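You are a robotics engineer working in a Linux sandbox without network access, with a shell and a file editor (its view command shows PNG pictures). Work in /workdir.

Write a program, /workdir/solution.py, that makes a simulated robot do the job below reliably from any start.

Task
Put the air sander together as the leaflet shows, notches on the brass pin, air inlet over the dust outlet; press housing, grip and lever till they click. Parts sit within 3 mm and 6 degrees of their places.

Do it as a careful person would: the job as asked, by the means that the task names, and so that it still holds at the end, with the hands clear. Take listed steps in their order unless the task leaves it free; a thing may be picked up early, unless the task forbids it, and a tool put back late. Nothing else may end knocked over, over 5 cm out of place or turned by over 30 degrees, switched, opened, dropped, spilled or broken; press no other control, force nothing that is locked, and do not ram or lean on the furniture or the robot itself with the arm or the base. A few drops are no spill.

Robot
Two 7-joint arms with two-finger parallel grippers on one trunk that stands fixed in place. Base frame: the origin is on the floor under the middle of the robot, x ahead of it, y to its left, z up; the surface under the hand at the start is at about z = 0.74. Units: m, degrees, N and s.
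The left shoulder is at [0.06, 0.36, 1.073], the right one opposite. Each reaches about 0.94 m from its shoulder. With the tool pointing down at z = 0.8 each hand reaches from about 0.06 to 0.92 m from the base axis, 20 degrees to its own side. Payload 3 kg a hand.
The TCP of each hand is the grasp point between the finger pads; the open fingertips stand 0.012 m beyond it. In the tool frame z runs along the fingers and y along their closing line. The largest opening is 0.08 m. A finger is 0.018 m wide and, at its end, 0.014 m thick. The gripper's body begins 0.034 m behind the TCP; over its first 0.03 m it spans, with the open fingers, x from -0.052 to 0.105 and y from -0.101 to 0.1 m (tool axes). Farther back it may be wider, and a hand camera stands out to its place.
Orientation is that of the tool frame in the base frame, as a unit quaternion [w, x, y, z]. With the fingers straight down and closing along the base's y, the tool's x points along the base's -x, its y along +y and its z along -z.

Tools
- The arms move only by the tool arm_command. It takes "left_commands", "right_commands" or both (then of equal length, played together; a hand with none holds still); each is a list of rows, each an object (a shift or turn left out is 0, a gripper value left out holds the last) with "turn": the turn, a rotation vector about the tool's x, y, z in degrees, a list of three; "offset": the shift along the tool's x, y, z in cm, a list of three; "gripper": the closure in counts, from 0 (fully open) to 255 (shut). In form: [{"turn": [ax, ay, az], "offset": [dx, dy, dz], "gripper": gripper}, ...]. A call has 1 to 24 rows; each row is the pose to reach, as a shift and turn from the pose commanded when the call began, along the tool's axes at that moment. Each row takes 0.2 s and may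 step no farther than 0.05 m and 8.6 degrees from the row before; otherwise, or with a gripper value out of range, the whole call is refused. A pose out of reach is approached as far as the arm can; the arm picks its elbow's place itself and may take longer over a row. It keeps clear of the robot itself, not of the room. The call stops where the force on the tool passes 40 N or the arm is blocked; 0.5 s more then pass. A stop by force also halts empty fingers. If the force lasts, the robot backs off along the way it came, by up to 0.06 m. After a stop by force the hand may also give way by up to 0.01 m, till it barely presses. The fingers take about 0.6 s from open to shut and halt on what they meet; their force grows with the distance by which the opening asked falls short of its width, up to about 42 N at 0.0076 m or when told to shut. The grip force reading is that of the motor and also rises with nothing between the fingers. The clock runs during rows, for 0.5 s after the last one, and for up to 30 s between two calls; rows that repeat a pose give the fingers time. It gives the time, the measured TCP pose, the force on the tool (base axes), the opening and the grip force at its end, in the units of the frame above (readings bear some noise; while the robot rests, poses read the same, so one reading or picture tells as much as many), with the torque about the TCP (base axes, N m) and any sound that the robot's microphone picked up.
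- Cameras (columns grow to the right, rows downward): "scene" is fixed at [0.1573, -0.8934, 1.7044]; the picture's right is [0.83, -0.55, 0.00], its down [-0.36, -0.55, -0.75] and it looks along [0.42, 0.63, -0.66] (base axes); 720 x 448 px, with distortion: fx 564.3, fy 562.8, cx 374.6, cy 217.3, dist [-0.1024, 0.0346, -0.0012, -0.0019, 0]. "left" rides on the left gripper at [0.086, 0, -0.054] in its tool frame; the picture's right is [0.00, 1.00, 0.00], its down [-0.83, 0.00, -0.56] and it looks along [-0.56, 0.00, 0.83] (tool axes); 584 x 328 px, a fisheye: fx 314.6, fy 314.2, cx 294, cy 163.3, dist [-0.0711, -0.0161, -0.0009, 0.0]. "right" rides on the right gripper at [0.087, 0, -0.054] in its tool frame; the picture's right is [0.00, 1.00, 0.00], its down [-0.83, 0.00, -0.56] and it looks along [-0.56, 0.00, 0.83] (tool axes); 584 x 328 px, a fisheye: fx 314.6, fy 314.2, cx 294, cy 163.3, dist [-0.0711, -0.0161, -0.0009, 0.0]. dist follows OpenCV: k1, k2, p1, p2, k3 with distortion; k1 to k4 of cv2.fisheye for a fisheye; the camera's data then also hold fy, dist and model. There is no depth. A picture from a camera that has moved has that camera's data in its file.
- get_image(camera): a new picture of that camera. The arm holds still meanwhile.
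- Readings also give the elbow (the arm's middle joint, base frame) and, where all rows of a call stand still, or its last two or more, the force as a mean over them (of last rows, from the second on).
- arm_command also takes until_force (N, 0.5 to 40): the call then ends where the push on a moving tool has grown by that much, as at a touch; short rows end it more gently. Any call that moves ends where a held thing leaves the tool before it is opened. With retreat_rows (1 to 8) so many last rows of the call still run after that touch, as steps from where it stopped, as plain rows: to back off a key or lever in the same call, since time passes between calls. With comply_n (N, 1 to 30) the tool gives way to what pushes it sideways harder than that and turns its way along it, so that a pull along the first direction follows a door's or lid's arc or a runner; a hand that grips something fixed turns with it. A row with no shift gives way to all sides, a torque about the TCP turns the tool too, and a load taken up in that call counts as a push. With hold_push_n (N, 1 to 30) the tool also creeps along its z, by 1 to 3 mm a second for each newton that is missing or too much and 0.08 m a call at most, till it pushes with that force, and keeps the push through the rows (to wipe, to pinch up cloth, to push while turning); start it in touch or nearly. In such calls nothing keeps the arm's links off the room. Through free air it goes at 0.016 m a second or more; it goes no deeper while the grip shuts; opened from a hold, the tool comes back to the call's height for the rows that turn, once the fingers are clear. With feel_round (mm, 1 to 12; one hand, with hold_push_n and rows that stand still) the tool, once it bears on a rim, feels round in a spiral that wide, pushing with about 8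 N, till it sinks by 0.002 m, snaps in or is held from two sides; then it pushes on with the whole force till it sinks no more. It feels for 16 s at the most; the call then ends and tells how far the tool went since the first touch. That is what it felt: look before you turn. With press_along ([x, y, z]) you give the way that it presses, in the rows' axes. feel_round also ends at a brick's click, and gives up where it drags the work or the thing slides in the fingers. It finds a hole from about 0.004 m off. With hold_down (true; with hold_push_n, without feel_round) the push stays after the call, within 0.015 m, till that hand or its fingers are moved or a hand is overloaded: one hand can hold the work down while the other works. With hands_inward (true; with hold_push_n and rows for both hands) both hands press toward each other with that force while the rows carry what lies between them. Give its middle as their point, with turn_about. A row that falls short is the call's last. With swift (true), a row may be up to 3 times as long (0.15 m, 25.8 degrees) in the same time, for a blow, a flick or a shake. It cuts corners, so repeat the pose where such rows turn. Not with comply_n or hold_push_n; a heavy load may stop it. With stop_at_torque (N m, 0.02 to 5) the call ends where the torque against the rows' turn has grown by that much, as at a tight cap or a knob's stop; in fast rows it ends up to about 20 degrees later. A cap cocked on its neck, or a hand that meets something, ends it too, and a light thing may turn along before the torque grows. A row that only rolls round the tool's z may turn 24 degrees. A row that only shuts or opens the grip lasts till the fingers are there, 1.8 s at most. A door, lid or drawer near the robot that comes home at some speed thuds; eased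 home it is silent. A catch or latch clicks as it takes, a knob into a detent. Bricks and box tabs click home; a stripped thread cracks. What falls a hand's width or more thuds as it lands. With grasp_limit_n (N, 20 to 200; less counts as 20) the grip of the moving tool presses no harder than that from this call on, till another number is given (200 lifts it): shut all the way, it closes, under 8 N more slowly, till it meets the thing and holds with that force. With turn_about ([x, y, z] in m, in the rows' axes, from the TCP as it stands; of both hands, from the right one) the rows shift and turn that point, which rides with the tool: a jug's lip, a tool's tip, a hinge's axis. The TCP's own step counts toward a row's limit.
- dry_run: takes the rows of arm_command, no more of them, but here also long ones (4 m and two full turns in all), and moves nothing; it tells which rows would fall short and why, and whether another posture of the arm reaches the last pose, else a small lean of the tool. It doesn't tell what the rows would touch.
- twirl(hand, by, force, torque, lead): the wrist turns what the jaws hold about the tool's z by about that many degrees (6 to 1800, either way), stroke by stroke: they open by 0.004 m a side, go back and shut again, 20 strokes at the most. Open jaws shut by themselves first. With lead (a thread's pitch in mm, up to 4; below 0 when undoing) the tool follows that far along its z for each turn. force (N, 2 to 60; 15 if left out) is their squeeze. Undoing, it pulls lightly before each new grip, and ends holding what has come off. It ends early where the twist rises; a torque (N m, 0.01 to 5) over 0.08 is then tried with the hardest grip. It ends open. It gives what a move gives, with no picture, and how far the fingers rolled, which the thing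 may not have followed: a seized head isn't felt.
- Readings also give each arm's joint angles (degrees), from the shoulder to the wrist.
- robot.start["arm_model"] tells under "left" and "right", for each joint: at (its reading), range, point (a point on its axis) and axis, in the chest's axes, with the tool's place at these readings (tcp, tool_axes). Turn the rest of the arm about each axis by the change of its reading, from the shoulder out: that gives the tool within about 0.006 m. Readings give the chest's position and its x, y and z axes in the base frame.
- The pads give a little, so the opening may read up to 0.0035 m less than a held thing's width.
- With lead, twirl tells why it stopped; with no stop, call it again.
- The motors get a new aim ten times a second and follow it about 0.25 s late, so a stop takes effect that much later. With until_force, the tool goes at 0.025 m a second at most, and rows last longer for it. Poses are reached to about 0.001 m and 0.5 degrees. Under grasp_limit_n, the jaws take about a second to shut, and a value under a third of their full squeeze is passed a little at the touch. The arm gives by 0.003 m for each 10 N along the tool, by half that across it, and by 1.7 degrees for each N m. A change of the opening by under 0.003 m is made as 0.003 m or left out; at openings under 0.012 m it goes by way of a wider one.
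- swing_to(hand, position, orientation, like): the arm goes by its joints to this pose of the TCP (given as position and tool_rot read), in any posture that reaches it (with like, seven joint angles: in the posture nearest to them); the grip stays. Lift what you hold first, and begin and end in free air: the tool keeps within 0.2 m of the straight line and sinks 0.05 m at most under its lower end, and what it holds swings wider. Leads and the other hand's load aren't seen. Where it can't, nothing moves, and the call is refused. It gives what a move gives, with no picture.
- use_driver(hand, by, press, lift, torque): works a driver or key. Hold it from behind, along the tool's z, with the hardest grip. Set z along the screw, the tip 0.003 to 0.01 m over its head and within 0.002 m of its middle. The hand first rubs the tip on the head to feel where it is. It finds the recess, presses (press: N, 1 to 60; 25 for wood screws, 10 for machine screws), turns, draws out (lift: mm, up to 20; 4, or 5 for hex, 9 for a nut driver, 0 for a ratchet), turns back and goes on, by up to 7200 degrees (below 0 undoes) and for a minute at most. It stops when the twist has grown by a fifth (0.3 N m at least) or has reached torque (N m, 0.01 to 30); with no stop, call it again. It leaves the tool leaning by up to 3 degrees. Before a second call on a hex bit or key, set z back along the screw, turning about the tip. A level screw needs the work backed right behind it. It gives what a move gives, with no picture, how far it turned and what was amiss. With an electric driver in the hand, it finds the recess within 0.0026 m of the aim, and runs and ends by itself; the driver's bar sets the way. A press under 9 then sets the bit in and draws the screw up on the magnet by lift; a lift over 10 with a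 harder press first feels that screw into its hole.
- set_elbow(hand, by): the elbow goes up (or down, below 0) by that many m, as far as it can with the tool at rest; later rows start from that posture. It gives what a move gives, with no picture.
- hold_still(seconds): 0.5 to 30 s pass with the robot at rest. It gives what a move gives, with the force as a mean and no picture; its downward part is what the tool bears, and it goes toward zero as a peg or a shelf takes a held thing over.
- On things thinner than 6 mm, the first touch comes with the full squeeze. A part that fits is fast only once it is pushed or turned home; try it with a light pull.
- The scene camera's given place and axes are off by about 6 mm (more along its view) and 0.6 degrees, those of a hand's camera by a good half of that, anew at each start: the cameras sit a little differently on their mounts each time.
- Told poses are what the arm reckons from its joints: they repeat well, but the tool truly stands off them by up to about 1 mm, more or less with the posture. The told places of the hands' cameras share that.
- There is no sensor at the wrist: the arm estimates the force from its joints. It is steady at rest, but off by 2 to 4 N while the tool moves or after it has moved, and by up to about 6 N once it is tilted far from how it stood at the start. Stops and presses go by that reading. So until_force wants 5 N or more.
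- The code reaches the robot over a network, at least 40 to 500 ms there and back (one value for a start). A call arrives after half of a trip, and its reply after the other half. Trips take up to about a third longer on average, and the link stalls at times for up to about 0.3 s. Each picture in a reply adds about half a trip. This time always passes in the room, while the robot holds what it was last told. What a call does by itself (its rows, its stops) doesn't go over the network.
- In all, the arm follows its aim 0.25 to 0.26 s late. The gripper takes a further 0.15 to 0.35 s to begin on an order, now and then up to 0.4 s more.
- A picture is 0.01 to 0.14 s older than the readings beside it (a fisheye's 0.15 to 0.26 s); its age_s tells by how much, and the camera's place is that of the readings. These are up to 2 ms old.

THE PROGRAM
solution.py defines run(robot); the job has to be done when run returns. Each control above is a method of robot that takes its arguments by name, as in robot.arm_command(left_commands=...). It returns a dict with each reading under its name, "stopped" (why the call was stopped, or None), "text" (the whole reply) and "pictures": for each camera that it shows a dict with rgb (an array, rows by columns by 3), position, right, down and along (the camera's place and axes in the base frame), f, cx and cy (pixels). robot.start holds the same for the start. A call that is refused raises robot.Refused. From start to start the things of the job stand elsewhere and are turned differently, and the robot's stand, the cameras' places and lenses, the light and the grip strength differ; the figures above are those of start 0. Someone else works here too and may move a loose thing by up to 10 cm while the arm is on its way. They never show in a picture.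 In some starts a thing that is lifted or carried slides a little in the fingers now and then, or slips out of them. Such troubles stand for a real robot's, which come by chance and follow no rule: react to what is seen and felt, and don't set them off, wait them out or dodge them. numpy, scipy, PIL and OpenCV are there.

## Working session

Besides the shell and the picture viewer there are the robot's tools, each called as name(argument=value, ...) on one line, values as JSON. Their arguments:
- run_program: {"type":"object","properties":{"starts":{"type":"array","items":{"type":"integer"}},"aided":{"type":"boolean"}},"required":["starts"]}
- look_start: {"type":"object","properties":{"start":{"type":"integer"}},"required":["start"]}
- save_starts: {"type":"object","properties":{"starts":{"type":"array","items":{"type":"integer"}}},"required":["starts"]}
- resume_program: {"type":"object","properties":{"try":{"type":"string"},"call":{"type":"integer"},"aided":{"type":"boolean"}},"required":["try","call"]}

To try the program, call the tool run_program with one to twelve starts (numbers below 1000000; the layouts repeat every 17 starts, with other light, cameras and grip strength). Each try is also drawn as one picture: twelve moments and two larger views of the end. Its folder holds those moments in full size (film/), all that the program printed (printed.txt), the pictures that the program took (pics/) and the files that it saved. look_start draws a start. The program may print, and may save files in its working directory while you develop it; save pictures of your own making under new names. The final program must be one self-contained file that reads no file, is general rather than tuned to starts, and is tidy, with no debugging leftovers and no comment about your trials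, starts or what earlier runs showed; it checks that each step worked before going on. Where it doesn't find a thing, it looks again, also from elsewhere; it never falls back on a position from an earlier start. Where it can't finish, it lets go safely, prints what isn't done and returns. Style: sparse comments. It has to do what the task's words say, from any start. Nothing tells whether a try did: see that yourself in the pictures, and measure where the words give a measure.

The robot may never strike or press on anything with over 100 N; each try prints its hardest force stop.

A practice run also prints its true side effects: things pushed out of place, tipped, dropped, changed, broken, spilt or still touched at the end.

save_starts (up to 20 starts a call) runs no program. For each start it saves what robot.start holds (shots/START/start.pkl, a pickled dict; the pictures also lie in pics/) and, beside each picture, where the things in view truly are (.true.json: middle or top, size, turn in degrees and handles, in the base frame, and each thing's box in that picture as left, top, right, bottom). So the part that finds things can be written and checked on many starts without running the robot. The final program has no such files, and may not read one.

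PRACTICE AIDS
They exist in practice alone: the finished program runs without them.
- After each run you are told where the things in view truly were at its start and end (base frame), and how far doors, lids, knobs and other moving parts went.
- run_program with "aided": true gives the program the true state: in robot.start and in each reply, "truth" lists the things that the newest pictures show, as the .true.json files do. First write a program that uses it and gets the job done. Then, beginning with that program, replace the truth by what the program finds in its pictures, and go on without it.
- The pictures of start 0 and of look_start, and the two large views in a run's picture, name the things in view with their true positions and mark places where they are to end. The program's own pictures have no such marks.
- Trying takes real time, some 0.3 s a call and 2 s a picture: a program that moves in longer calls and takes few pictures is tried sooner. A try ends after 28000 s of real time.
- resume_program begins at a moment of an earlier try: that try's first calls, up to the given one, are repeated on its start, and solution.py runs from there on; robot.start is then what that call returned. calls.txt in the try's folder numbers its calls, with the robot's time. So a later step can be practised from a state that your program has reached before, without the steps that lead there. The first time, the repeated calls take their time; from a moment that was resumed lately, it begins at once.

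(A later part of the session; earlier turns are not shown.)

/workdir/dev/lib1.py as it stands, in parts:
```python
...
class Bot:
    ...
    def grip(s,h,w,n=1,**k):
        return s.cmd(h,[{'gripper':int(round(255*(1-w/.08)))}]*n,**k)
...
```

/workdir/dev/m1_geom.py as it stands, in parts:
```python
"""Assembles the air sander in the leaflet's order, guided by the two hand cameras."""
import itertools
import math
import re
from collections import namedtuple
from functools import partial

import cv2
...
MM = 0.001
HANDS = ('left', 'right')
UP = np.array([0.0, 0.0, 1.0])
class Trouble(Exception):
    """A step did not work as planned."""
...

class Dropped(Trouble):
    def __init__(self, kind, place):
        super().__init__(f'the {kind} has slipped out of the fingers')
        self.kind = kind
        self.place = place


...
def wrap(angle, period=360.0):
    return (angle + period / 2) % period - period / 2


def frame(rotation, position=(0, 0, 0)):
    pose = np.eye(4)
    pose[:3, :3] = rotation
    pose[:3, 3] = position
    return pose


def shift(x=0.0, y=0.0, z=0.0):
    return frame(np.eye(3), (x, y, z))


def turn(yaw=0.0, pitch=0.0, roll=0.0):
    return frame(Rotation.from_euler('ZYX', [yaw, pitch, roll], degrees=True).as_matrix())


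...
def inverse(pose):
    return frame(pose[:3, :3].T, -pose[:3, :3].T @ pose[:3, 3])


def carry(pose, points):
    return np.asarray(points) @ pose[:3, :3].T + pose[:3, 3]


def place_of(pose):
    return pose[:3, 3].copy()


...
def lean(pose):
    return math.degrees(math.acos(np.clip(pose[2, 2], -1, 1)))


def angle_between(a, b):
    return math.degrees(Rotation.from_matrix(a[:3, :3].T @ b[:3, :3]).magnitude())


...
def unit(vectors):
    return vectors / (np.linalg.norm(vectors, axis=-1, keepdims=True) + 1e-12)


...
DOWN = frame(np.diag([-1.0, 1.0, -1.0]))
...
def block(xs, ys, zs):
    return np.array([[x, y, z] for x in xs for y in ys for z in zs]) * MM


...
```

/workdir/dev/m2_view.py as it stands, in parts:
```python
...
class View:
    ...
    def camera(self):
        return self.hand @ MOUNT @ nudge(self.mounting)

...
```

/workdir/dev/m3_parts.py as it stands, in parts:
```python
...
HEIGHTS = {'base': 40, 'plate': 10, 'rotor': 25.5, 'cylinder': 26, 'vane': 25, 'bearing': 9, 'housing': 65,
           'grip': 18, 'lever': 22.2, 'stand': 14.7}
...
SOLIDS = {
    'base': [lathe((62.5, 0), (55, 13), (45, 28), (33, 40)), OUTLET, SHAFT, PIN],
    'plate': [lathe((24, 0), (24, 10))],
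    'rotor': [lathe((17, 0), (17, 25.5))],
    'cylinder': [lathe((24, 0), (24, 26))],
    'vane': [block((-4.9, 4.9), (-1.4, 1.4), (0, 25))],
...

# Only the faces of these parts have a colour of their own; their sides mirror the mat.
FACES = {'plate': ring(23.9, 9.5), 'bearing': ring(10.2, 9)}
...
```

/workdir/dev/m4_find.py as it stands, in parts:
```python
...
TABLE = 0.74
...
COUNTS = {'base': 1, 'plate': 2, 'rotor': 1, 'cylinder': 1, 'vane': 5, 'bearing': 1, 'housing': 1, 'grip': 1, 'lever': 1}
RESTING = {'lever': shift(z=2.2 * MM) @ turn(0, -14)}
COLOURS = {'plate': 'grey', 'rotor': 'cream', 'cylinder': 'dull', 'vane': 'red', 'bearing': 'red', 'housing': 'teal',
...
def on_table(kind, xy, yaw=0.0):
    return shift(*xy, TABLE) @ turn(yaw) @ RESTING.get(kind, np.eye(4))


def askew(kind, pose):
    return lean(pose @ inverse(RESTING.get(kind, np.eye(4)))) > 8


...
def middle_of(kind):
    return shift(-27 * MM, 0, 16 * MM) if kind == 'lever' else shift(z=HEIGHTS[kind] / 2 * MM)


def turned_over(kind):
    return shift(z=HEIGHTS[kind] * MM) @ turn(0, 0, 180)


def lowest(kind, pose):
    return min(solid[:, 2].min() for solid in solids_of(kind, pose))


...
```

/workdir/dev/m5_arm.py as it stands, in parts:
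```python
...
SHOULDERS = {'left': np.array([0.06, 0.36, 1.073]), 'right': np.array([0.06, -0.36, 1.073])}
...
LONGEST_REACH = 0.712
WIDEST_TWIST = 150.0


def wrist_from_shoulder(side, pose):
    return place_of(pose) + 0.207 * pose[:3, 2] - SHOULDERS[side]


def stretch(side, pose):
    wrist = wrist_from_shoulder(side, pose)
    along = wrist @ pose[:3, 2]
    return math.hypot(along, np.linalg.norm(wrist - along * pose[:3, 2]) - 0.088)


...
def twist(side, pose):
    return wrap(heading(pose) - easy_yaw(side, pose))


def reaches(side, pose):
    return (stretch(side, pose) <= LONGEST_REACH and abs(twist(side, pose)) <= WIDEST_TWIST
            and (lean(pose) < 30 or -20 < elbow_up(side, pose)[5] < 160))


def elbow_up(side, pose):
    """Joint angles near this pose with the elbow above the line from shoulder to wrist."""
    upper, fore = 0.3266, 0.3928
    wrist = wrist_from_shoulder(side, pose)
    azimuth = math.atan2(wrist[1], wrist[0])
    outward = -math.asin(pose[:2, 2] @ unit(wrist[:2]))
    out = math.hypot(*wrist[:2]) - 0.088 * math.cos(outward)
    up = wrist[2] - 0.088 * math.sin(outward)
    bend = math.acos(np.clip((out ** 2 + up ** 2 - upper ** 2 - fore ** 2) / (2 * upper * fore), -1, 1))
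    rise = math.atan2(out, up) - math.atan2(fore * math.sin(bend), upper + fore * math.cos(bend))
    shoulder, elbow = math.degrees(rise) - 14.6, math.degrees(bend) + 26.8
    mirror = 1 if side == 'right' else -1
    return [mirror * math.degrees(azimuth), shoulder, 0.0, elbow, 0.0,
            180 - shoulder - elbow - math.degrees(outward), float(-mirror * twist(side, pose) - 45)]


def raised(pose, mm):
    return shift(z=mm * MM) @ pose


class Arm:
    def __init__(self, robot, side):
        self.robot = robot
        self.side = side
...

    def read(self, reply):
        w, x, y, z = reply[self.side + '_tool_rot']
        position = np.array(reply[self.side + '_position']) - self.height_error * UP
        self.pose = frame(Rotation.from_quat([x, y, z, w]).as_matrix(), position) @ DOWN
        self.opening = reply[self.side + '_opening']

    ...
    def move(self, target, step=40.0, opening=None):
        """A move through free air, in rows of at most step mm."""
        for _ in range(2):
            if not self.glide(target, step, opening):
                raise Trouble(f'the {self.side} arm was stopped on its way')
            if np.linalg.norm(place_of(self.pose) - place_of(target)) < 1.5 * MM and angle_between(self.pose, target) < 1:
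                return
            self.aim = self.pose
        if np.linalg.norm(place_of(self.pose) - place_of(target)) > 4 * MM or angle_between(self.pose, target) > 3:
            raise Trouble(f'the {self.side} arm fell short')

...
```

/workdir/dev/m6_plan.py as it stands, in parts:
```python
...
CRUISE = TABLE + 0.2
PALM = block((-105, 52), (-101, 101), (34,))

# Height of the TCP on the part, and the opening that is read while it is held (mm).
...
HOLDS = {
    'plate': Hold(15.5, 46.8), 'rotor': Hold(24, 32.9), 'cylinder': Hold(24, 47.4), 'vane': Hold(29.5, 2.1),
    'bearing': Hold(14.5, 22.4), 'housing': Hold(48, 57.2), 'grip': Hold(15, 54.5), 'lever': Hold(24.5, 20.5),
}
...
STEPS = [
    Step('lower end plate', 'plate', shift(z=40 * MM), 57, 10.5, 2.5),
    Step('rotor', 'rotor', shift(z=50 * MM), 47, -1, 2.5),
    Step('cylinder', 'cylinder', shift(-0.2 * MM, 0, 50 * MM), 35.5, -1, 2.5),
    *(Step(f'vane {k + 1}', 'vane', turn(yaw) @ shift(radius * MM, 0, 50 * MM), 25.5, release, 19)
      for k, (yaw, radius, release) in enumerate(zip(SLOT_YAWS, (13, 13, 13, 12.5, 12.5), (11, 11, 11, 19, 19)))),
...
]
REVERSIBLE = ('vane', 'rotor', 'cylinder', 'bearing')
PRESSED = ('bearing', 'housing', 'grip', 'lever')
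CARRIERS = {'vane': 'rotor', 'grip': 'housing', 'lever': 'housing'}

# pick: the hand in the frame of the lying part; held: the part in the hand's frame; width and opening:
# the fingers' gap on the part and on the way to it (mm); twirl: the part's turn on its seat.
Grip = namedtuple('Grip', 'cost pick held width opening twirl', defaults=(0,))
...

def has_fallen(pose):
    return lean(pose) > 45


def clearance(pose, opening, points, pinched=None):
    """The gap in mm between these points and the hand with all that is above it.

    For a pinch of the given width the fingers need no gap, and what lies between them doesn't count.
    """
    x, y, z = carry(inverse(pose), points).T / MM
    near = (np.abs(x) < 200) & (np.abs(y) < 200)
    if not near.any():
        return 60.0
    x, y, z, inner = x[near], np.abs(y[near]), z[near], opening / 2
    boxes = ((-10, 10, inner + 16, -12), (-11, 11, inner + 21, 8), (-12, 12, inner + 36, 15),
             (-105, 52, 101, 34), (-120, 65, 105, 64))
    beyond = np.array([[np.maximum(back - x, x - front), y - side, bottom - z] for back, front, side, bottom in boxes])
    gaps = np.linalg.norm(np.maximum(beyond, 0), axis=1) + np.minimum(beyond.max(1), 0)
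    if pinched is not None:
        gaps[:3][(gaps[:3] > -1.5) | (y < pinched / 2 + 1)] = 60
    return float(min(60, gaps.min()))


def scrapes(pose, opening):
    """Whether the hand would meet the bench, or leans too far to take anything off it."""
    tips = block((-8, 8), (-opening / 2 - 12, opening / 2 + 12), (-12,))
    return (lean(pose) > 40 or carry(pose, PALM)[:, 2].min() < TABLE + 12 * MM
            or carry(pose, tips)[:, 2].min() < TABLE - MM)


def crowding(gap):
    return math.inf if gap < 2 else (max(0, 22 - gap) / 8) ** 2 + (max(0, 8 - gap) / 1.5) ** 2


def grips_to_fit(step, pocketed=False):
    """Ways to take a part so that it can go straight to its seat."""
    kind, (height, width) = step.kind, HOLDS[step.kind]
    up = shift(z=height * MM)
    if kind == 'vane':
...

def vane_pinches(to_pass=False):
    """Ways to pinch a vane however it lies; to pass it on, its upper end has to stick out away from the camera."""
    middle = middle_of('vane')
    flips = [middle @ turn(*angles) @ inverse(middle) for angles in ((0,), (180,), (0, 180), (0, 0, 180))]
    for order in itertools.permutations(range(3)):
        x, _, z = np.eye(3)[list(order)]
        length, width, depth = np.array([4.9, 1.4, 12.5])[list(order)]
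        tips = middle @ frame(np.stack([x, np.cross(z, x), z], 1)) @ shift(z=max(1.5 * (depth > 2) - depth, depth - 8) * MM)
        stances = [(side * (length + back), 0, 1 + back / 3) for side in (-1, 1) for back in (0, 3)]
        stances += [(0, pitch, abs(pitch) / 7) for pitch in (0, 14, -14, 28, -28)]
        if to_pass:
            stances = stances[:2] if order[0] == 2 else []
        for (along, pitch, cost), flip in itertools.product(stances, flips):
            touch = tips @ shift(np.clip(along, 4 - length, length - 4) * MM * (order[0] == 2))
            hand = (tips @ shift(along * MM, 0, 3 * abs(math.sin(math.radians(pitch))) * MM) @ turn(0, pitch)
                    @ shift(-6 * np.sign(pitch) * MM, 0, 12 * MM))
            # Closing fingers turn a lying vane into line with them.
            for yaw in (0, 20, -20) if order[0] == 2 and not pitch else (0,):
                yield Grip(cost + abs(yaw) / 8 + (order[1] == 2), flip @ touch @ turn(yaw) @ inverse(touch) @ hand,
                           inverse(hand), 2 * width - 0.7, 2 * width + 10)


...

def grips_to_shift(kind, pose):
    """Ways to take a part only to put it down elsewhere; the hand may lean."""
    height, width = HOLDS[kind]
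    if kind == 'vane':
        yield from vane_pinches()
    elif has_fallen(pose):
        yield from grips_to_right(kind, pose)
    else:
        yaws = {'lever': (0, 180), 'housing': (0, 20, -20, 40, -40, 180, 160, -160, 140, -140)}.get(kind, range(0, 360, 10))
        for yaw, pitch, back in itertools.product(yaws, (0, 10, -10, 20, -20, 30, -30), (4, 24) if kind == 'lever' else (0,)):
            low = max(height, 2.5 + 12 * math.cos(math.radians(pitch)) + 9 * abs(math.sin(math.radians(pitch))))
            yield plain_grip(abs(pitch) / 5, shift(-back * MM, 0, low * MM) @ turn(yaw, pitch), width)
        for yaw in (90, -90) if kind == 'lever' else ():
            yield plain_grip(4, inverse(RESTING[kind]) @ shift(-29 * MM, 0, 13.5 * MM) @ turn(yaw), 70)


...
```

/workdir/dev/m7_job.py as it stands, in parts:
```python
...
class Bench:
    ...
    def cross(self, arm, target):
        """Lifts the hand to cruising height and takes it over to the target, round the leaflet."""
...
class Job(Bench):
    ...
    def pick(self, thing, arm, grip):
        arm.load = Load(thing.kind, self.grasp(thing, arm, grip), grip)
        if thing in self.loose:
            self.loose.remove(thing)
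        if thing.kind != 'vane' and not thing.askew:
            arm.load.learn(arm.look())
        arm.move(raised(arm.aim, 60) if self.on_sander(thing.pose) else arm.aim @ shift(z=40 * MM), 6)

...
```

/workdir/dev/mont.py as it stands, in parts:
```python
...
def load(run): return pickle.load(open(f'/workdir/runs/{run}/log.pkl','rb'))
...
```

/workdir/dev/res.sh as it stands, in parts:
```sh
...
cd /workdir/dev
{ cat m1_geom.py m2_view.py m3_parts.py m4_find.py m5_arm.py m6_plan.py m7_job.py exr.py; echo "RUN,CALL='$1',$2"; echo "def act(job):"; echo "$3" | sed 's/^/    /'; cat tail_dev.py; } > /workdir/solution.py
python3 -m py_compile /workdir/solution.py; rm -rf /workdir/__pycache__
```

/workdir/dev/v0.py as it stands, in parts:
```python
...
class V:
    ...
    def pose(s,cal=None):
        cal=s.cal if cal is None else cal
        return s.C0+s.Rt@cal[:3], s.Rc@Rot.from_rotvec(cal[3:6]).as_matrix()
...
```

View /workdir/dev/a.png

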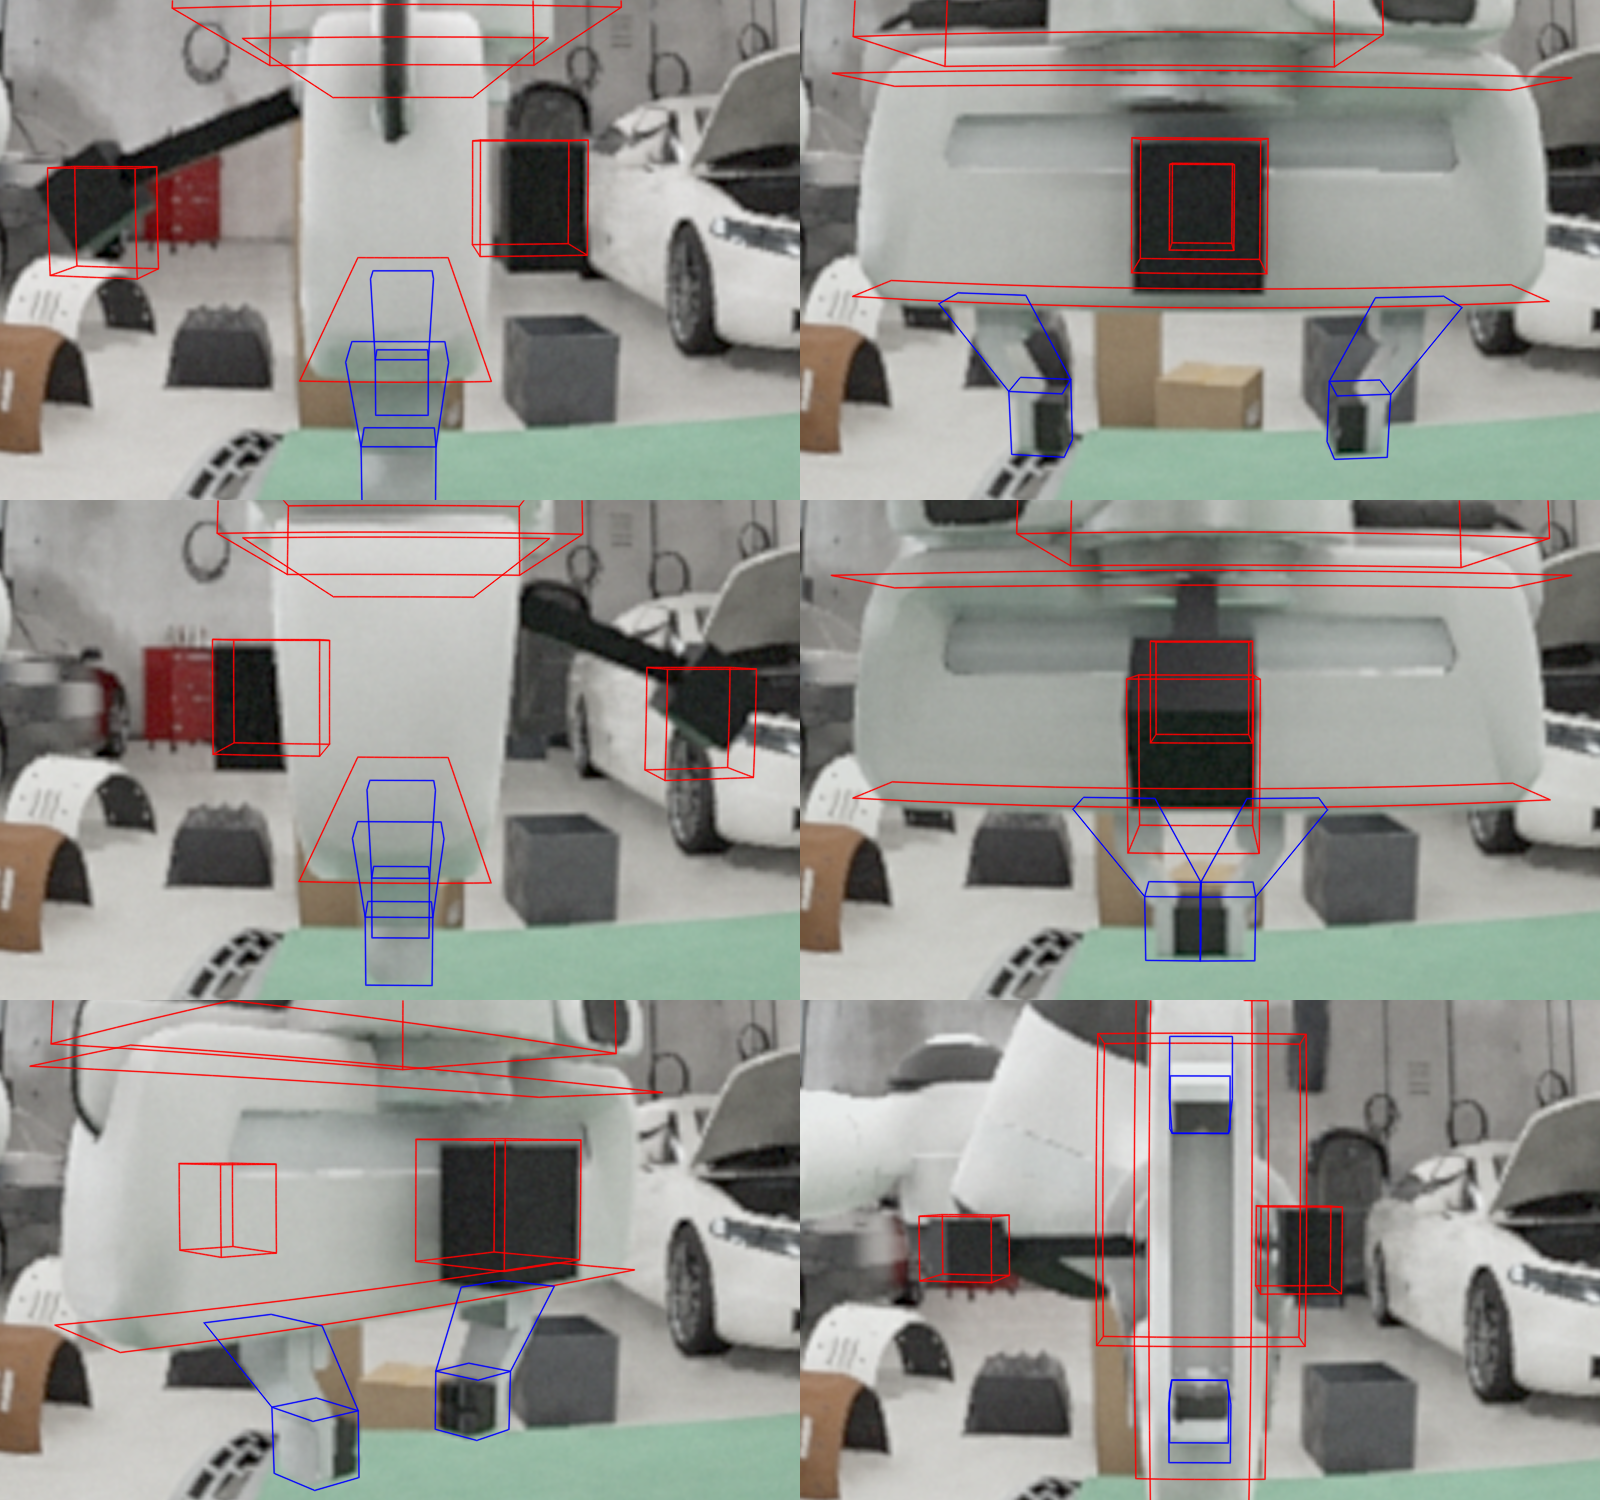

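```bash
cd /workdir/dev; cp -r . /tmp/dev_bak_$(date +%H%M) 2>/dev/null; mkdir -p old3; cp m[1-8]_*.py old3/; ls ../shots | head -3; cat > k1.py <<'E'
from dv import *
S=pickle.load(open('/workdir/shots/'+sorted(os.listdir('/workdir/shots'))[0]+'/start.pkl','rb'))
M=S['arm_model']
def fk(side,q):
    m=M[side];T=np.eye(4)
    for j,a in zip(m['joints'],q):
        p=np.array(j['point']);T=T@shift(*p)@frame(Rotation.from_rotvec(np.array(j['axis'])*math.radians(a-j['at'])).as_matrix())@shift(*-p)
    return shift(0,0,1.0731)@T@frame(np.array(m['tool_axes']).T,m['tcp'])@DOWN
def ik(side,pose,like=None):
    R=np.array([j['range'] for j in M[side]['joints']],float)
    like=np.clip(np.array(elbow_up(side,pose) if like is None else like),R[:,0]+4,R[:,1]-4)
    def r(q):
        T=fk(side,q);return np.r_[(place_of(T)-place_of(pose))*1000,np.degrees(Rotation.from_matrix(T[:3,:3].T@pose[:3,:3]).as_rotvec()),.002*(q-like)]
    s=least_squares(r,like,bounds=(R[:,0]+3,R[:,1]-3));return s.x,np.abs(s.fun[:6]).max()
if __name__=='__main__':
    print(M['left'].keys(),[j['range'] for j in M['left']['joints']])
    for roll in (45,70,90):
        for spin in range(0,360,45):
            p=shift(.45,0,1.06)@turn(0,0,-roll)@turn(spin);q,e=ik('left',p)
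            print(roll,spin,'twist',round(twist('left',p)),reaches('left',p),np.round(q),round(e,1),'like',np.round(elbow_up('left',p)))
E
python3 k1.py
```

```text
0
1
10Traceback (most recent call last):
  File "/workdir/dev/k1.py", line 16, in <module>
    print(M['left'].keys(),[j['range'] for j in M['left']['joints']])
                                                ~~~~~~~~~^^^^^^^^^^
KeyError: 'joints'
```

```bash
cd /workdir/dev; python3 -c "
import pickle
S=pickle.load(open('/workdir/shots/0/start.pkl','rb'));print(S['arm_model']['left'])" | cut -c1-1500
```

```text
{'at': [5.72, -5.74, 3.67, 131.46, 0.45, 54.31, 9.17], 'range': [[-164.0, 164.0], [-99.0, 99.0], [-164.0, 164.0], [6.0, 174.0], [-164.0, 164.0], [-33.0, 179.0], [-209.0, 119.0]], 'point': [[0.06, 0.36, 0.0], [0.06, 0.36, 0.0], [0.0286, 0.3632, 0.3144], [0.1095, 0.3497, 0.3226], [0.4648, 0.2921, 0.1654], [0.4648, 0.2921, 0.1654], [0.5516, 0.2781, 0.0583]], 'axis': [[0.0, 0.0, -1.0], [0.0997, 0.995, 0.0], [0.0995, -0.01, -0.995], [0.163, 0.9866, 0.0064], [-0.8015, 0.1286, 0.584], [0.1584, 0.9874, 0.0], [0.0006, -0.0001, 1.0]], 'slides': [False, False, False, False, False, False, False], 'tcp': [0.5516, 0.2781, -0.0417], 'tool_axes': [[-1.0, -0.0009, 0.0006], [-0.0009, 1.0, 0.0001], [-0.0006, 0.0001, -1.0]]}
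```

```bash
cd /workdir/dev; python3 - <<'E'
s=open('k1.py').read()
s=s.replace("M=S['arm_model']","M=S['arm_model']\nfor m in (M['left'],M['right']): m['joints']=[dict(at=a,range=r,point=p,axis=x) for a,r,p,x in zip(m['at'],m['range'],m['point'],m['axis'])]")
s=s.replace("    print(M['left'].keys(),[j['range'] for j in M['left']['joints']])\n","")
open('k1.py','w').write(s)
E
python3 k1.py
```

```text
45 0 twist 74 True [ 40. -10.  -4. 139.  63.  39. -11.] 0.0 like [ 29.  -8.   0. 145.   0.  24.  29.]
45 45 twist 119 True [ 40. -10.  -4. 139.  63.  39.  34.] 0.0 like [ 29.  -8.   0. 145.   0.  24.  74.]
45 90 twist 164 False [ 40. -10.  -3. 139.  63.  39.  79.] 0.0 like [ 29.  -8.   0. 145.   0.  24. 119.]
45 135 twist -151 False [ 110.  -31.  -70.  144.   18.   20. -206.] 0.0 like [  29.   -8.    0.  145.    0.   24. -196.]
45 180 twist -106 True [  40.  -10.   -4.  139.   63.   39. -191.] 0.0 like [  29.   -8.    0.  145.    0.   24. -151.]
45 225 twist -61 True [  40.  -10.   -4.  139.   63.   39. -146.] 0.0 like [  29.   -8.    0.  145.    0.   24. -106.]
45 270 twist -16 True [  40.  -10.   -4.  139.   63.   39. -101.] 0.0 like [ 29.  -8.   0. 145.   0.  24. -61.]
45 315 twist 29 True [ 40. -10.  -4. 139.  63.  39. -56.] 0.0 like [ 29.  -8.   0. 145.   0.  24. -16.]
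70 0 twist 68 True [ 31.  -7.  -1. 142.  96.  55. -41.] 0.0 like [ 23.  -1.   0. 151.   0.   8.  23.]
70 45 twist 113 True [ 31.  -7.  -1. 142.  96.  55.   4.] 0.0 like [ 23.  -1.   0. 151.   0.   8.  68.]
70 90 twist 158 False [ 31.  -7.  -1. 142.  96.  55.  49.] 0.0 like [ 23.  -1.   0. 151.   0.   8. 113.]
70 135 twist -157 False [ 119.  -66.  -86.  150.   -4.    3. -206.] 0.0 like [  23.   -1.    0.  151.    0.    8. -202.]
70 180 twist -112 True [ 119.  -63.  -83.  150.   13.    3. -174.] 0.0 like [  23.   -1.    0.  151.    0.    8. -157.]
70 225 twist -67 True [  31.   -7.   -1.  142.   96.   55. -176.] 0.0 like [  23.   -1.    0.  151.    0.    8. -112.]
70 270 twist -22 True [  31.   -7.   -1.  142.   96.   55. -131.] 0.0 like [ 23.  -1.   0. 151.   0.   8. -67.]
70 315 twist 23 True [ 31.  -7.  -1. 142.  96.  55. -86.] 0.0 like [ 23.  -1.   0. 151.   0.   8. -22.]
90 0 twist 66 True [ 134.  -70. -110.  128. -111.  -30.  112.] 0.0 like [ 21.  11.   0. 151.   0.  -4.  21.]
90 45 twist 111 True [120. -91. -91. 151.   5.  -1.  39.] 0.0 like [ 21.  11.   0. 151.   0.  -4.  66.]
90 90 twist 156 False [ 24.  -1.   1. 144. 110.  76.  34.] 0.0 like [ 21.  11.   0. 151.   0.  -4. 111.]
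90 135 twist -159 False [ 135.  -70. -110.  128. -111.  -30. -113.] 0.0 like [  21.   11.    0.  151.    0.   -4. -204.]
90 180 twist -114 True [ 135.  -70. -110.  128. -111.  -30.  -68.] 0.0 like [  21.   11.    0.  151.    0.   -4. -159.]
90 225 twist -69 True [ 135.  -70. -110.  128. -111.  -30.  -23.] 0.0 like [  21.   11.    0.  151.    0.   -4. -114.]
90 270 twist -24 True [ 135.  -70. -110.  128. -111.  -30.   22.] 0.0 like [ 21.  11.   0. 151.   0.  -4. -69.]
90 315 twist 21 True [ 135.  -70. -110.  128. -111.  -30.   67.] 0.0 like [ 21.  11.   0. 151.   0.  -4. -24.]
```

```bash
cd /workdir/dev; python3 - <<'E'
s=open('m5_arm.py').read()
a=s.index("def reaches(side, pose):");b=s.index("def raised(pose, mm):")
s=s[:a]+'''def reaches(side, pose):
    if stretch(side, pose) > LONGEST_REACH or abs(twist(side, pose)) > WIDEST_TWIST:
        return False
    return lean(pose) < 20 or all(low < angle < high for angle, (low, high) in zip(elbow_up(side, pose)[3:], JOINT_RANGES))


def elbow_up(side, pose):
    """The joint angles for this pose with the elbow above the line from shoulder to wrist."""
    upper, fore = 0.3266, 0.3928
    wrist, tool = wrist_from_shoulder(side, pose), -pose[:3, 2]
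    forearm = unit(wrist * (1, 1, 0))
    for _ in range(4):
        offset = unit(forearm - (forearm @ tool) * tool)
        x, y, up = wrist - 0.088 * offset
        out = math.hypot(x, y)
        bend = math.acos(np.clip((out ** 2 + up ** 2 - upper ** 2 - fore ** 2) / (2 * upper * fore), -1, 1))
        shoulder = math.atan2(out, up) - math.atan2(fore * math.sin(bend), upper + fore * math.cos(bend)) - 0.255
        elbow = bend + 0.468
        forearm = np.array([x / out, y / out, 0]) * math.sin(shoulder + elbow) + UP * math.cos(shoulder + elbow)
    level, mirror = np.array([-y, x, 0]) / out, 1 if side == 'right' else -1
    angles = np.degrees([mirror * math.atan2(y, x), shoulder, 0, elbow,
                         mirror * math.atan2(offset @ level, tool @ np.cross(level, forearm) * -1),
                         math.acos(forearm @ tool), mirror * math.atan2(offset @ pose[:3, 1], offset @ pose[:3, 0])])
    angles[4] = mirror * math.degrees(math.atan2(tool @ level, tool @ np.cross(level, forearm)))
    return [*angles[:6].tolist(), float(wrap(angles[6] + 45) - 45)]


'''+s[b:]
s=s.replace("WIDEST_TWIST = 150.0\n","WIDEST_TWIST = 150.0\nJOINT_RANGES = ((10, 165), (-140, 140), (10, 165), (-197, 107))\n")
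open('m5_arm.py','w').write(s)
E
cat > k2.py <<'E'
from k1 import *
rng=np.random.default_rng(0)
for side in HANDS:
  for i in range(8):
    p=shift(rng.uniform(.4,.75),rng.uniform(-.1,.4)*(1 if side=='left' else -1),rng.uniform(.76,1.05))@turn(rng.uniform(0,360))@turn(0,rng.uniform(0,90))@turn(rng.uniform(0,360))
    q=elbow_up(side,p);T=fk(side,q);print(side,round(lean(p)),np.round(q),round(np.linalg.norm(place_of(T-p))*1e3,1),round(angle_between(T,p),1),reaches(side,p))
E
python3 k2.py
```

```text
left 73 [ 20.  88.   0.  27.  34. 132.   0.] 77.6 0.1 False
left 73 [ 15.  77.   0.  27. -16. 149. -15.] 7.9 0.2 False
left 78 [  20.   62.    0.   55.   76.   91. -103.] 0.7 0.6 True
left 60 [  13.   45.    0.  107.   49.   77. -103.] 0.4 0.2 True
left 62 [  20.   64.    0.   27.   21.  148. -101.] 40.5 0.1 False
left 47 [ 35.  51.   0.  86. -44.  74.  71.] 0.4 0.2 True
left 51 [  -7.   -9.    0.  143.   76.   43. -182.] 1.7 1.3 True
left 20 [  29.   37.    0.   91.   -4.   71. -144.] 0.5 0.0 True
right 79 [ 34.   8.   0. 137. -52. 101. -48.] 0.5 0.3 True
right 21 [ 37.  21.   0. 121.  35.  36.  64.] 0.5 0.4 True
right 27 [ 36.  42.   0.  98. -13.  14. 109.] 170.3 152.0 False
right 57 [ 10.  27.   0. 119. -23.  88.  11.] 0.6 0.0 True
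right 56 [   1.    4.    0.  146. -133.   32.  -22.] 3.0 2.2 True
right 48 [ 16.  27.   0. 100. -61.  14.  22.] 77.9 52.9 True
right 10 [  9.   3.   0. 130.   7.  56. 127.] 0.5 0.0 False
right 88 [-16.  92.   0.  27.  51. 136.  58.] 100.6 0.1 False
```

```bash
cd /workdir/dev; python3 - <<'E'
s=open('m5_arm.py').read()
a=s.index("    angles = np.degrees([mirror * math.atan2(y, x)");b=s.index("def raised(pose, mm):")
s=s[:a]+'''    roll = math.atan2(tool @ level, tool @ np.cross(level, forearm))
    spin = math.atan2(offset @ pose[:3, 1], offset @ pose[:3, 0])
    angles = np.degrees([mirror * math.atan2(y, x), shoulder, 0, elbow, mirror * roll, math.acos(forearm @ tool), mirror * spin])
    return [*angles[:6].tolist(), float(wrap(angles[6] + 45) - 45)]


'''+s[b:]
s=s.replace("(-140, 140), (10, 165)","(-125, 125), (20, 165)")
open('m5_arm.py','w').write(s)
E
cat > k2.py <<'E'
from k1 import *
import time
rng=np.random.default_rng(0);n=bad=0
for side in HANDS:
  for i in range(2500):
    p=shift(rng.uniform(.35,.75),rng.uniform(-.1,.4)*(1 if side=='left' else -1),rng.uniform(.76,1.05))@turn(rng.uniform(0,360))@turn(0,rng.uniform(0,90))@turn(rng.uniform(0,360))
    if reaches(side,p):
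        q=elbow_up(side,p);T=fk(side,q);n+=1
        if angle_between(T,p)>6: bad+=1;print(side,round(lean(p)),np.round(q),round(np.linalg.norm(place_of(T-p))*1e3,1),round(angle_between(T,p),1),reaches(side,p)) if bad<12 else 0
print(n,bad)
t=time.time();[elbow_up('left',p) for _ in range(1000)];print(time.time()-t)
for roll in (45,70,90):
  for x in (.45,.55):
    print(roll,x,[(spin,round(elbow_up('left',p)[6])) for spin in range(0,360,45) if reaches('left',p:=shift(x,0,1.06)@turn(0,0,-roll)@turn(spin))],np.round(elbow_up('left',p)))
E
python3 k2.py
```

```text
left 16 [ 29.  11.   0. 142.  16.  12. -68.] 161.8 134.1 True
left 51 [ 35.  39.   0.  97. 101.  21. -79.] 22.9 15.2 True
left 20 [  -4.   37.    0.  109.  -17.   14. -126.] 161.1 133.3 True
left 48 [ 33.  -4.   0. 146.  99.  24. -77.] 10.8 7.2 True
left 2 [  30.   16.    0.  162.   24.    4. -136.] 9.9 6.5 True
left 18 [-10.  20.   0. 138. -54.  14.  91.] 45.0 29.9 True
left 9 [-14.  -4.   0. 170.  22.   6. -70.] 129.4 94.9 True
left 17 [  54.    7.    0.  149.   44.   12. -177.] 39.8 26.3 True
left 12 [ 11.  18.   0. 139.   3.  12. -79.] 175.2 171.9 True
left 18 [ 23.  36.   0. 119.  47.  17. -28.] 9.6 6.4 True
left 11 [   2.   20.    0.  141.   36.   12. -191.] 14.4 9.5 True
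2910 87
0.09717988967895508
45 0.45 [(0, -12), (45, 33), (180, -192), (225, -147), (270, -102), (315, -57)] [ 37.  -9.   0. 139.  64.  39. -57.]
45 0.55 [(0, -12), (45, 33), (180, -192), (225, -147), (270, -102), (315, -57)] [ 29.   4.   0. 122.  60.  46. -57.]
70 0.45 [(0, -42), (45, 3), (225, -177), (270, -132), (315, -87)] [ 30.  -7.   0. 142.  96.  55. -87.]
70 0.55 [(0, -39), (45, 6), (225, -174), (270, -129), (315, -84)] [ 24.   7.   0. 125.  90.  59. -84.]
90 0.45 [(0, -56), (45, -11), (225, -191), (270, -146), (315, -101)] [  24.   -1.    0.  144.  110.   76. -101.]
90 0.55 [(0, -51), (45, -6), (225, -186), (270, -141), (315, -96)] [ 19.  12.   0. 127. 105.  77. -96.]
```

```bash
cd /workdir/dev; python3 - <<'E'
s=open('m5_arm.py').read()
a=s.index("def elbow_up(side, pose):");b=s.index("def raised(pose, mm):")
s=s[:a]+'''def elbow_up(side, pose):
    """Joint angles for this pose with the elbow above the line from shoulder to wrist."""
    upper, fore = 0.3266, 0.3928
    wrist, tool = wrist_from_shoulder(side, pose), -pose[:3, 2]
    forearm = outward = unit(wrist * (1, 1, 0))
    for _ in range(4):
        # The last joint sits beside the one before it; where the wrist is nearly straight, on its outer side.
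        offset = unit(np.cross(tool, np.cross(forearm + 0.5 * (forearm @ tool) ** 8 * outward, tool)))
        x, y, up = wrist - 0.088 * offset
        out = math.hypot(x, y)
        bend = math.acos(np.clip((out ** 2 + up ** 2 - upper ** 2 - fore ** 2) / (2 * upper * fore), -1, 1))
        shoulder = math.atan2(out, up) - math.atan2(fore * math.sin(bend), upper + fore * math.cos(bend)) - 0.255
        elbow = bend + 0.468
        forearm = np.array([x, y, 0]) / out * math.sin(shoulder + elbow) + UP * math.cos(shoulder + elbow)
    level, hinge, mirror = np.array([-y, x, 0]) / out, np.cross(offset, tool), 1 if side == 'right' else -1
    angles = np.degrees([mirror * math.atan2(y, x), shoulder, 0, elbow,
                         mirror * math.atan2(hinge @ np.cross(forearm, level), hinge @ level),
                         math.atan2(forearm @ offset, forearm @ tool),
                         mirror * math.atan2(offset @ pose[:3, 1], offset @ pose[:3, 0])])
    return [*angles[:6].tolist(), float(wrap(angles[6] + 45) - 45)]


'''+s[b:]
s=s.replace("(-125, 125), (20, 165)","(-125, 125), (15, 165)")
open('m5_arm.py','w').write(s)
E
sed -i 's/angle_between(T,p)>6/angle_between(T,p)>14/' k2.py; python3 k2.py
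```

```text
2948 0
0.307117223739624
45 0.45 [(0, -10), (45, 35), (180, -190), (225, -145), (270, -100), (315, -55)] [ 36. -10.   0. 139.  63.  39. -55.]
45 0.55 [(0, -11), (45, 34), (180, -191), (225, -146), (270, -101), (315, -56)] [ 29.   4.   0. 123.  59.  46. -56.]
70 0.45 [(0, -42), (45, 3), (225, -177), (270, -132), (315, -87)] [ 30.  -7.   0. 142.  96.  55. -87.]
70 0.55 [(0, -38), (45, 7), (225, -173), (270, -128), (315, -83)] [ 24.   7.   0. 125.  90.  59. -83.]
90 0.45 [(0, -56), (45, -11), (225, -191), (270, -146), (315, -101)] [  24.   -1.    0.  144.  110.   76. -101.]
90 0.55 [(0, -51), (45, -6), (225, -186), (270, -141), (315, -96)] [ 19.  12.   0. 127. 105.  77. -96.]
```

```bash
cd /workdir/dev; python3 - <<'E'
import re
s=open('m1_geom.py').read()
s=s.replace("import itertools\nimport math\nimport re\nfrom collections import namedtuple\nfrom functools import partial\n",
"import heapq\nimport itertools\nimport math\nimport re\nfrom collections import namedtuple\nfrom contextlib import suppress\nfrom functools import lru_cache, partial\n")
s=s.replace('''class Dropped(Trouble):''','''class FellShort(Trouble):
    """An arm did not get all the way to its aim."""


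class Dropped(Trouble):''')
s+='''

def skin(solid, step=5 * MM):
    """Points spread over the surface of a convex solid."""
    planes = ConvexHull(solid).equations
    axes = [np.linspace(low, high, 2 + int((high - low) / step)) for low, high in zip(solid.min(0), solid.max(0))]
    grid = np.stack(np.meshgrid(*axes), -1).reshape(-1, 3)
    heights = grid @ planes[:, :3].T + planes[:, 3]
    surface = grid - heights.max(1)[:, None] * planes[heights.argmax(1), :3]
    return np.vstack([solid[::1 + len(solid) // 60], surface[np.abs(heights.max(1)) < 0.45 * step]])


def by_cost(options, *costs):
    """Yields (option, sum of its costs), the least first; a later cost is worked out only once it matters."""
    options = list(options)
    queue = [(0.0, 0, index) for index in range(len(options))]
    while queue:
        total, stage, index = heapq.heappop(queue)
        if stage == len(costs):
            yield options[index], total
        elif (total := total + costs[stage](options[index])) < math.inf:
            heapq.heappush(queue, (total, stage + 1, index))


def cheapest(options, *costs):
    return next(by_cost(options, *costs), (None, math.inf))
'''
open('m1_geom.py','w').write(s)

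s=open('m3_parts.py').read()
s=s.replace('''# Only the faces of these parts''','''SKINS = {kind: np.vstack([skin(solid) for solid in solids]) for kind, solids in SOLIDS.items()}

# Only the faces of these parts''')
open('m3_parts.py','w').write(s)

s=open('m5_arm.py').read()
s=s.replace("raise Trouble(f'the {self.side} arm fell short')","raise FellShort(f'the {self.side} arm fell short')")
s=s.replace('''    def read(self, reply):''','''    def wrist_gap(self, pose, points):
        """The gap in mm between these points and the wrist, which comes low when the hand leans."""
        wrist = wrist_from_shoulder(self.side, pose)
        inward = unit(np.cross(pose[:3, 2], np.cross(pose[:3, 2], wrist * (1, 1, 0))))
        return np.linalg.norm(points - (SHOULDERS[self.side] + wrist + 0.088 * inward), axis=1).min() / MM - 65

    def read(self, reply):''')
open('m5_arm.py','w').write(s)

s=open('m6_plan.py').read()
s=s.replace("PALM = block((-105, 52), (-101, 101), (34,))\n",'''
# The hand as boxes that are open upward (mm): back, front, half width and bottom. A finger's width counts from its pad.
FINGER = ((-10, 10, 16, -12), (-11, 11, 21, 8), (-12, 12, 28, 15))
BODY = ((-21, 21, 102, 35), (0, 53, 17, 44), (-106, 0, 13, 48), (-60, 80, 104, 104))
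BODY_CORNERS = np.vstack([block((back, front), (-side, side), (bottom,)) for back, front, side, bottom in BODY])
''')
s=s.replace("REVERSIBLE = ('vane', 'rotor', 'cylinder', 'bearing')\n","")
a=s.index("def has_fallen(pose):");b=s.index("def crowding(gap):")
s=s[:a]+'''def clearance(pose, opening, points, pinched=None):
    """The gap in mm between these points and the hand with all that is above it.

    For a pinch of the given width the fingers need hardly any gap, and what lies between them doesn't count.
    """
    x, y, z = carry(inverse(pose), points).T / MM
    near = (np.abs(x) < 145) & (np.abs(y) < 145) & ((z > 0) | (np.abs(x) < 50))
    if not near.any():
        return 40.0
    x, y, z = x[near], np.abs(y[near]), z[near]
    back, front, side, bottom = np.vstack([np.add(FINGER, (0, 0, opening / 2, 0)), BODY]).T[..., None]
    beyond = np.array([np.maximum(back - x, x - front), y - side, bottom - z])
    gaps = np.sqrt((np.maximum(beyond, 0) ** 2).sum(0)) + np.minimum(beyond.max(0), 0)
    if pinched is not None:
        gaps[:3] = np.where(y < pinched / 2 + 2.6, 40, 4 * gaps[:3] + 8)
    return float(min(40, gaps.min()))


def headroom(pose, opening):
    """How far (mm) the hand may sink toward the bench: the fingertips may brush it, the body may not."""
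    tips = pose[2, 3] / MM - np.abs(pose[2, :3]) @ (8, opening / 2 + 12, 12)
    return min(tips + 1, (BODY_CORNERS @ pose[2, :3] + pose[2, 3]).min() / MM - 4) - TABLE / MM


@lru_cache
def hand_skin(opening):
    fingers = [skin(block((back, front), side * (opening / 2 + np.array([0, width + 5])), (bottom, bottom + 20)), 7 * MM)
               for back, front, width, bottom in FINGER for side in (-1, 1)]
    body = [skin(block((back, front), (-side, side), (bottom, max(bottom + 5, 100))), 15 * MM)
            for back, front, side, bottom in BODY]
    return np.vstack(fingers + body)


'''+s[b:]
a=s.index("def grips_to_shift(kind, pose):")
s=s[:a]+'''def pinch_lines(kind):
    """Frames whose y axes are lines along which a part can be pinched, with its width there and the TCP's distances (mm)."""
    depths, upward = (3, 7, 11), turn(0, 0, 90)
    if kind == 'lever':
        return [*((shift(x * MM, 0, 17.5 * MM), width, depths) for x, width in ((-4, 20.5), (-27, 22.5), (-50, 24.3))),
                *((shift(x * MM, 0, 18 * MM) @ upward, 7.8, (3, 9, 15)) for x in (-27, -50)),
                (shift(-27 * MM, 0, 17 * MM) @ turn(90), 69.5, depths)]
    levels = (12, 26, 44) if kind == 'housing' else (7 if kind == 'grip' else HEIGHTS[kind] / 2,)
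    lines = [(shift(z=z * MM) @ turn(yaw), HOLDS[kind].width, depths) for z in levels for yaw in range(0, 180, 15)]
    if kind == 'housing':
        lines += [(shift(49 * MM, 0, 38 * MM), 25.5, depths), (shift(49 * MM, 0, 58 * MM), 23.5, depths)]
    elif kind != 'grip':
        lines += [(middle_of(kind) @ upward, HEIGHTS[kind] - 0.7, HOLDS[kind].width / 2 + np.array([-5, 1]))]
    return lines


def pinches(kind, pose, exact=False):
    """Ways to take a part however it lies. Unless they are exact, the closing fingers may turn it into line with them."""
    if kind == 'vane':
        yield from vane_pinches()
        return
    stances = [(abs(pitch) / 10, turn(flip, pitch)) for flip in (0, 180) for pitch in (0, 12, -12, 24, -24, 36, -36)]
    to_part = inverse(pose)
    for line, width, depths in pinch_lines(kind):
        x, y, z = (pose @ line)[:3, 1]
        middle, yaw, slope = shift(*place_of(pose @ line)), math.degrees(math.atan2(-x, y)), math.degrees(math.asin(0.9999 * z))
        if abs(slope) > 45:
            continue
        curved = width > 50 if kind == 'housing' else kind != 'lever' and abs(line[2, 1]) < 0.5
        skews = [(0, 0)]
        if not exact and not curved:
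            skews += [(20, 0), (-20, 0)] + [(0, float(np.clip(slope, -22, 22)))] * (abs(slope) > 5)
        aligned = to_part @ middle @ turn(yaw, 0, slope)
        for off_yaw, off_roll in skews:
            skewed, skew = to_part @ middle @ turn(yaw + off_yaw, 0, slope - off_roll), math.hypot(off_yaw, off_roll)
            for (cost, stance), depth, play in itertools.product(stances, depths, (18,) if exact else (18, 8)):
                tail = stance @ shift(z=depth * MM)
                held, opening = inverse(aligned @ tail), min(80, width + play + 0.6 * skew + 4 * (kind == 'grip'))
                # On a curved side the pads have to reach well past the middle.
                if not (curved and depth > 7 and abs(held[2, 2]) < 0.7) and headroom(pose @ skewed @ tail, opening) > 0:
                    yield Grip(cost + abs(slope - off_roll) / 8 + skew / 5 + (depth - depths[0]) / 8 + 2 * (play < 18) + (width > 60),
                               skewed @ tail, held, width, opening)


def misfit(kind, grip):
    """The cost of a part's own bulk coming near the hand."""
    return crowding(2 * clearance(inverse(grip.held), grip.opening, SKINS[kind], grip.width)) / 4


def setting_down(kind, held, opening):
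    """A held part's pose as it is let go on the bench: upright if the hand can lean that far, or else as low as it will lie."""
    def lowered(hand):
        hand = shift(z=TABLE - lowest(kind, hand @ held)) @ hand
        fall = max(0.0, -headroom(hand, opening))
        pose = raised(hand, fall) @ held
        poise = slant(kind, pose) if slant(kind, pose) < 15 else 20 + 4 * ((pose @ middle_of(kind))[2, 3] - TABLE) / MM
        return poise + 3 * fall + lean(hand) / 10, shift(*-(pose @ middle_of(kind))[:2, 3]) @ pose

    return min(map(lowered, LEANS), key=lambda entry: entry[0])[1]


@lru_cache
def grips_to_take_over(kind):
    """Grips from which a vane can go to its slot, and another part be set down upright."""
    if kind == 'vane':
        grips = [grip for grip in grips_to_fit(STEPS[3]) if lean(grip.pick) < 1]
    else:
        grips = [grip._replace(cost=grip.cost + misfit(kind, grip)) for grip in pinches(kind, on_table(kind, (0, 0)), exact=True)]
    ends = [np.eye(4), turned_over(kind)] if kind in REVERSIBLE else [np.eye(4)]
    return [grip._replace(pick=end @ grip.pick) for grip in grips for end in ends if grip.cost < 6]


def way_to_pass(kind, held, width, *costs):
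    """The best grip for the other hand on a part that is held like this, with its cost."""
    giver = carry(inverse(held), hand_skin(width))
    return cheapest((grip for grip in grips_to_take_over(kind) if held[2, :3] @ grip.pick[:3, 2] < 0.2),
                    lambda grip: grip.cost, lambda grip: crowding(clearance(grip.pick, grip.opening, giver, grip.width) - 6), *costs)


def meeting_poses(left, right):
    """Poses in mid-air for a part in whose frame the two hands lie like this."""
    across = unit(left[:3, 2] - right[:3, 2])
    ahead = unit(np.cross(across, left[:3, 2] + 0.1 * left[:3, 1] + 0.01 * left[:3, 0]))
    between = inverse(frame(np.stack([ahead, across, np.cross(ahead, across)], 1), place_of(left + right) / 2))
    return [shift(0.48, 0, TABLE + 0.3) @ turn(yaw, spin) @ between for yaw in (0, 20, -20) for spin in range(0, 360, 15)]
'''
s=s.replace("# pick: the hand in the frame","LEANS = [turn(0, 0, roll) @ turn(0, pitch) for pitch in range(-45, 46, 5) for roll in (0, 10, -10, 20, -20)]\n\n# pick: the hand in the frame")
s=s.replace('''def vane_pinches(to_pass=False):
    """Ways to pinch a vane however it lies; to pass it on, its upper end has to stick out away from the camera."""''','''def vane_pinches():
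    """Ways to pinch a vane however it lies."""''')
s=s.replace('''        if to_pass:
            stances = stances[:2] if order[0] == 2 else []
''','')
open('m6_plan.py','w').write(s)

s=open('m4_find.py').read()
s=s.replace("RESTING = {","REVERSIBLE = ('plate', 'vane', 'rotor', 'cylinder', 'bearing')\nRESTING = {")
s=s.replace('''def askew(kind, pose):
    return lean(pose @ inverse(RESTING.get(kind, np.eye(4)))) > 8
''','''def slant(kind, pose):
    """How many degrees a part is from resting in the usual way."""
    angle = lean(pose @ inverse(RESTING.get(kind, np.eye(4))))
    return min(angle, 180 - angle) if kind in REVERSIBLE else angle


def askew(kind, pose):
    return slant(kind, pose) > 8
''')
open('m4_find.py','w').write(s)
E
python3 -c "
from dv import *
print({k:len(v) for k,v in SKINS.items()},len(hand_skin(20)))
for k in COUNTS:
    if k!='base': print(k,len(grips_to_take_over(k)))
"
```

```text
{'base': 1944, 'plate': 298, 'rotor': 252, 'cylinder': 382, 'vane': 50, 'bearing': 132, 'housing': 1568, 'grip': 406, 'lever': 322, 'stand': 1578} 1330
plate 336
rotor 864
cylinder 864
vane 8
bearing 288
housing 350
grip 264
lever 94
```

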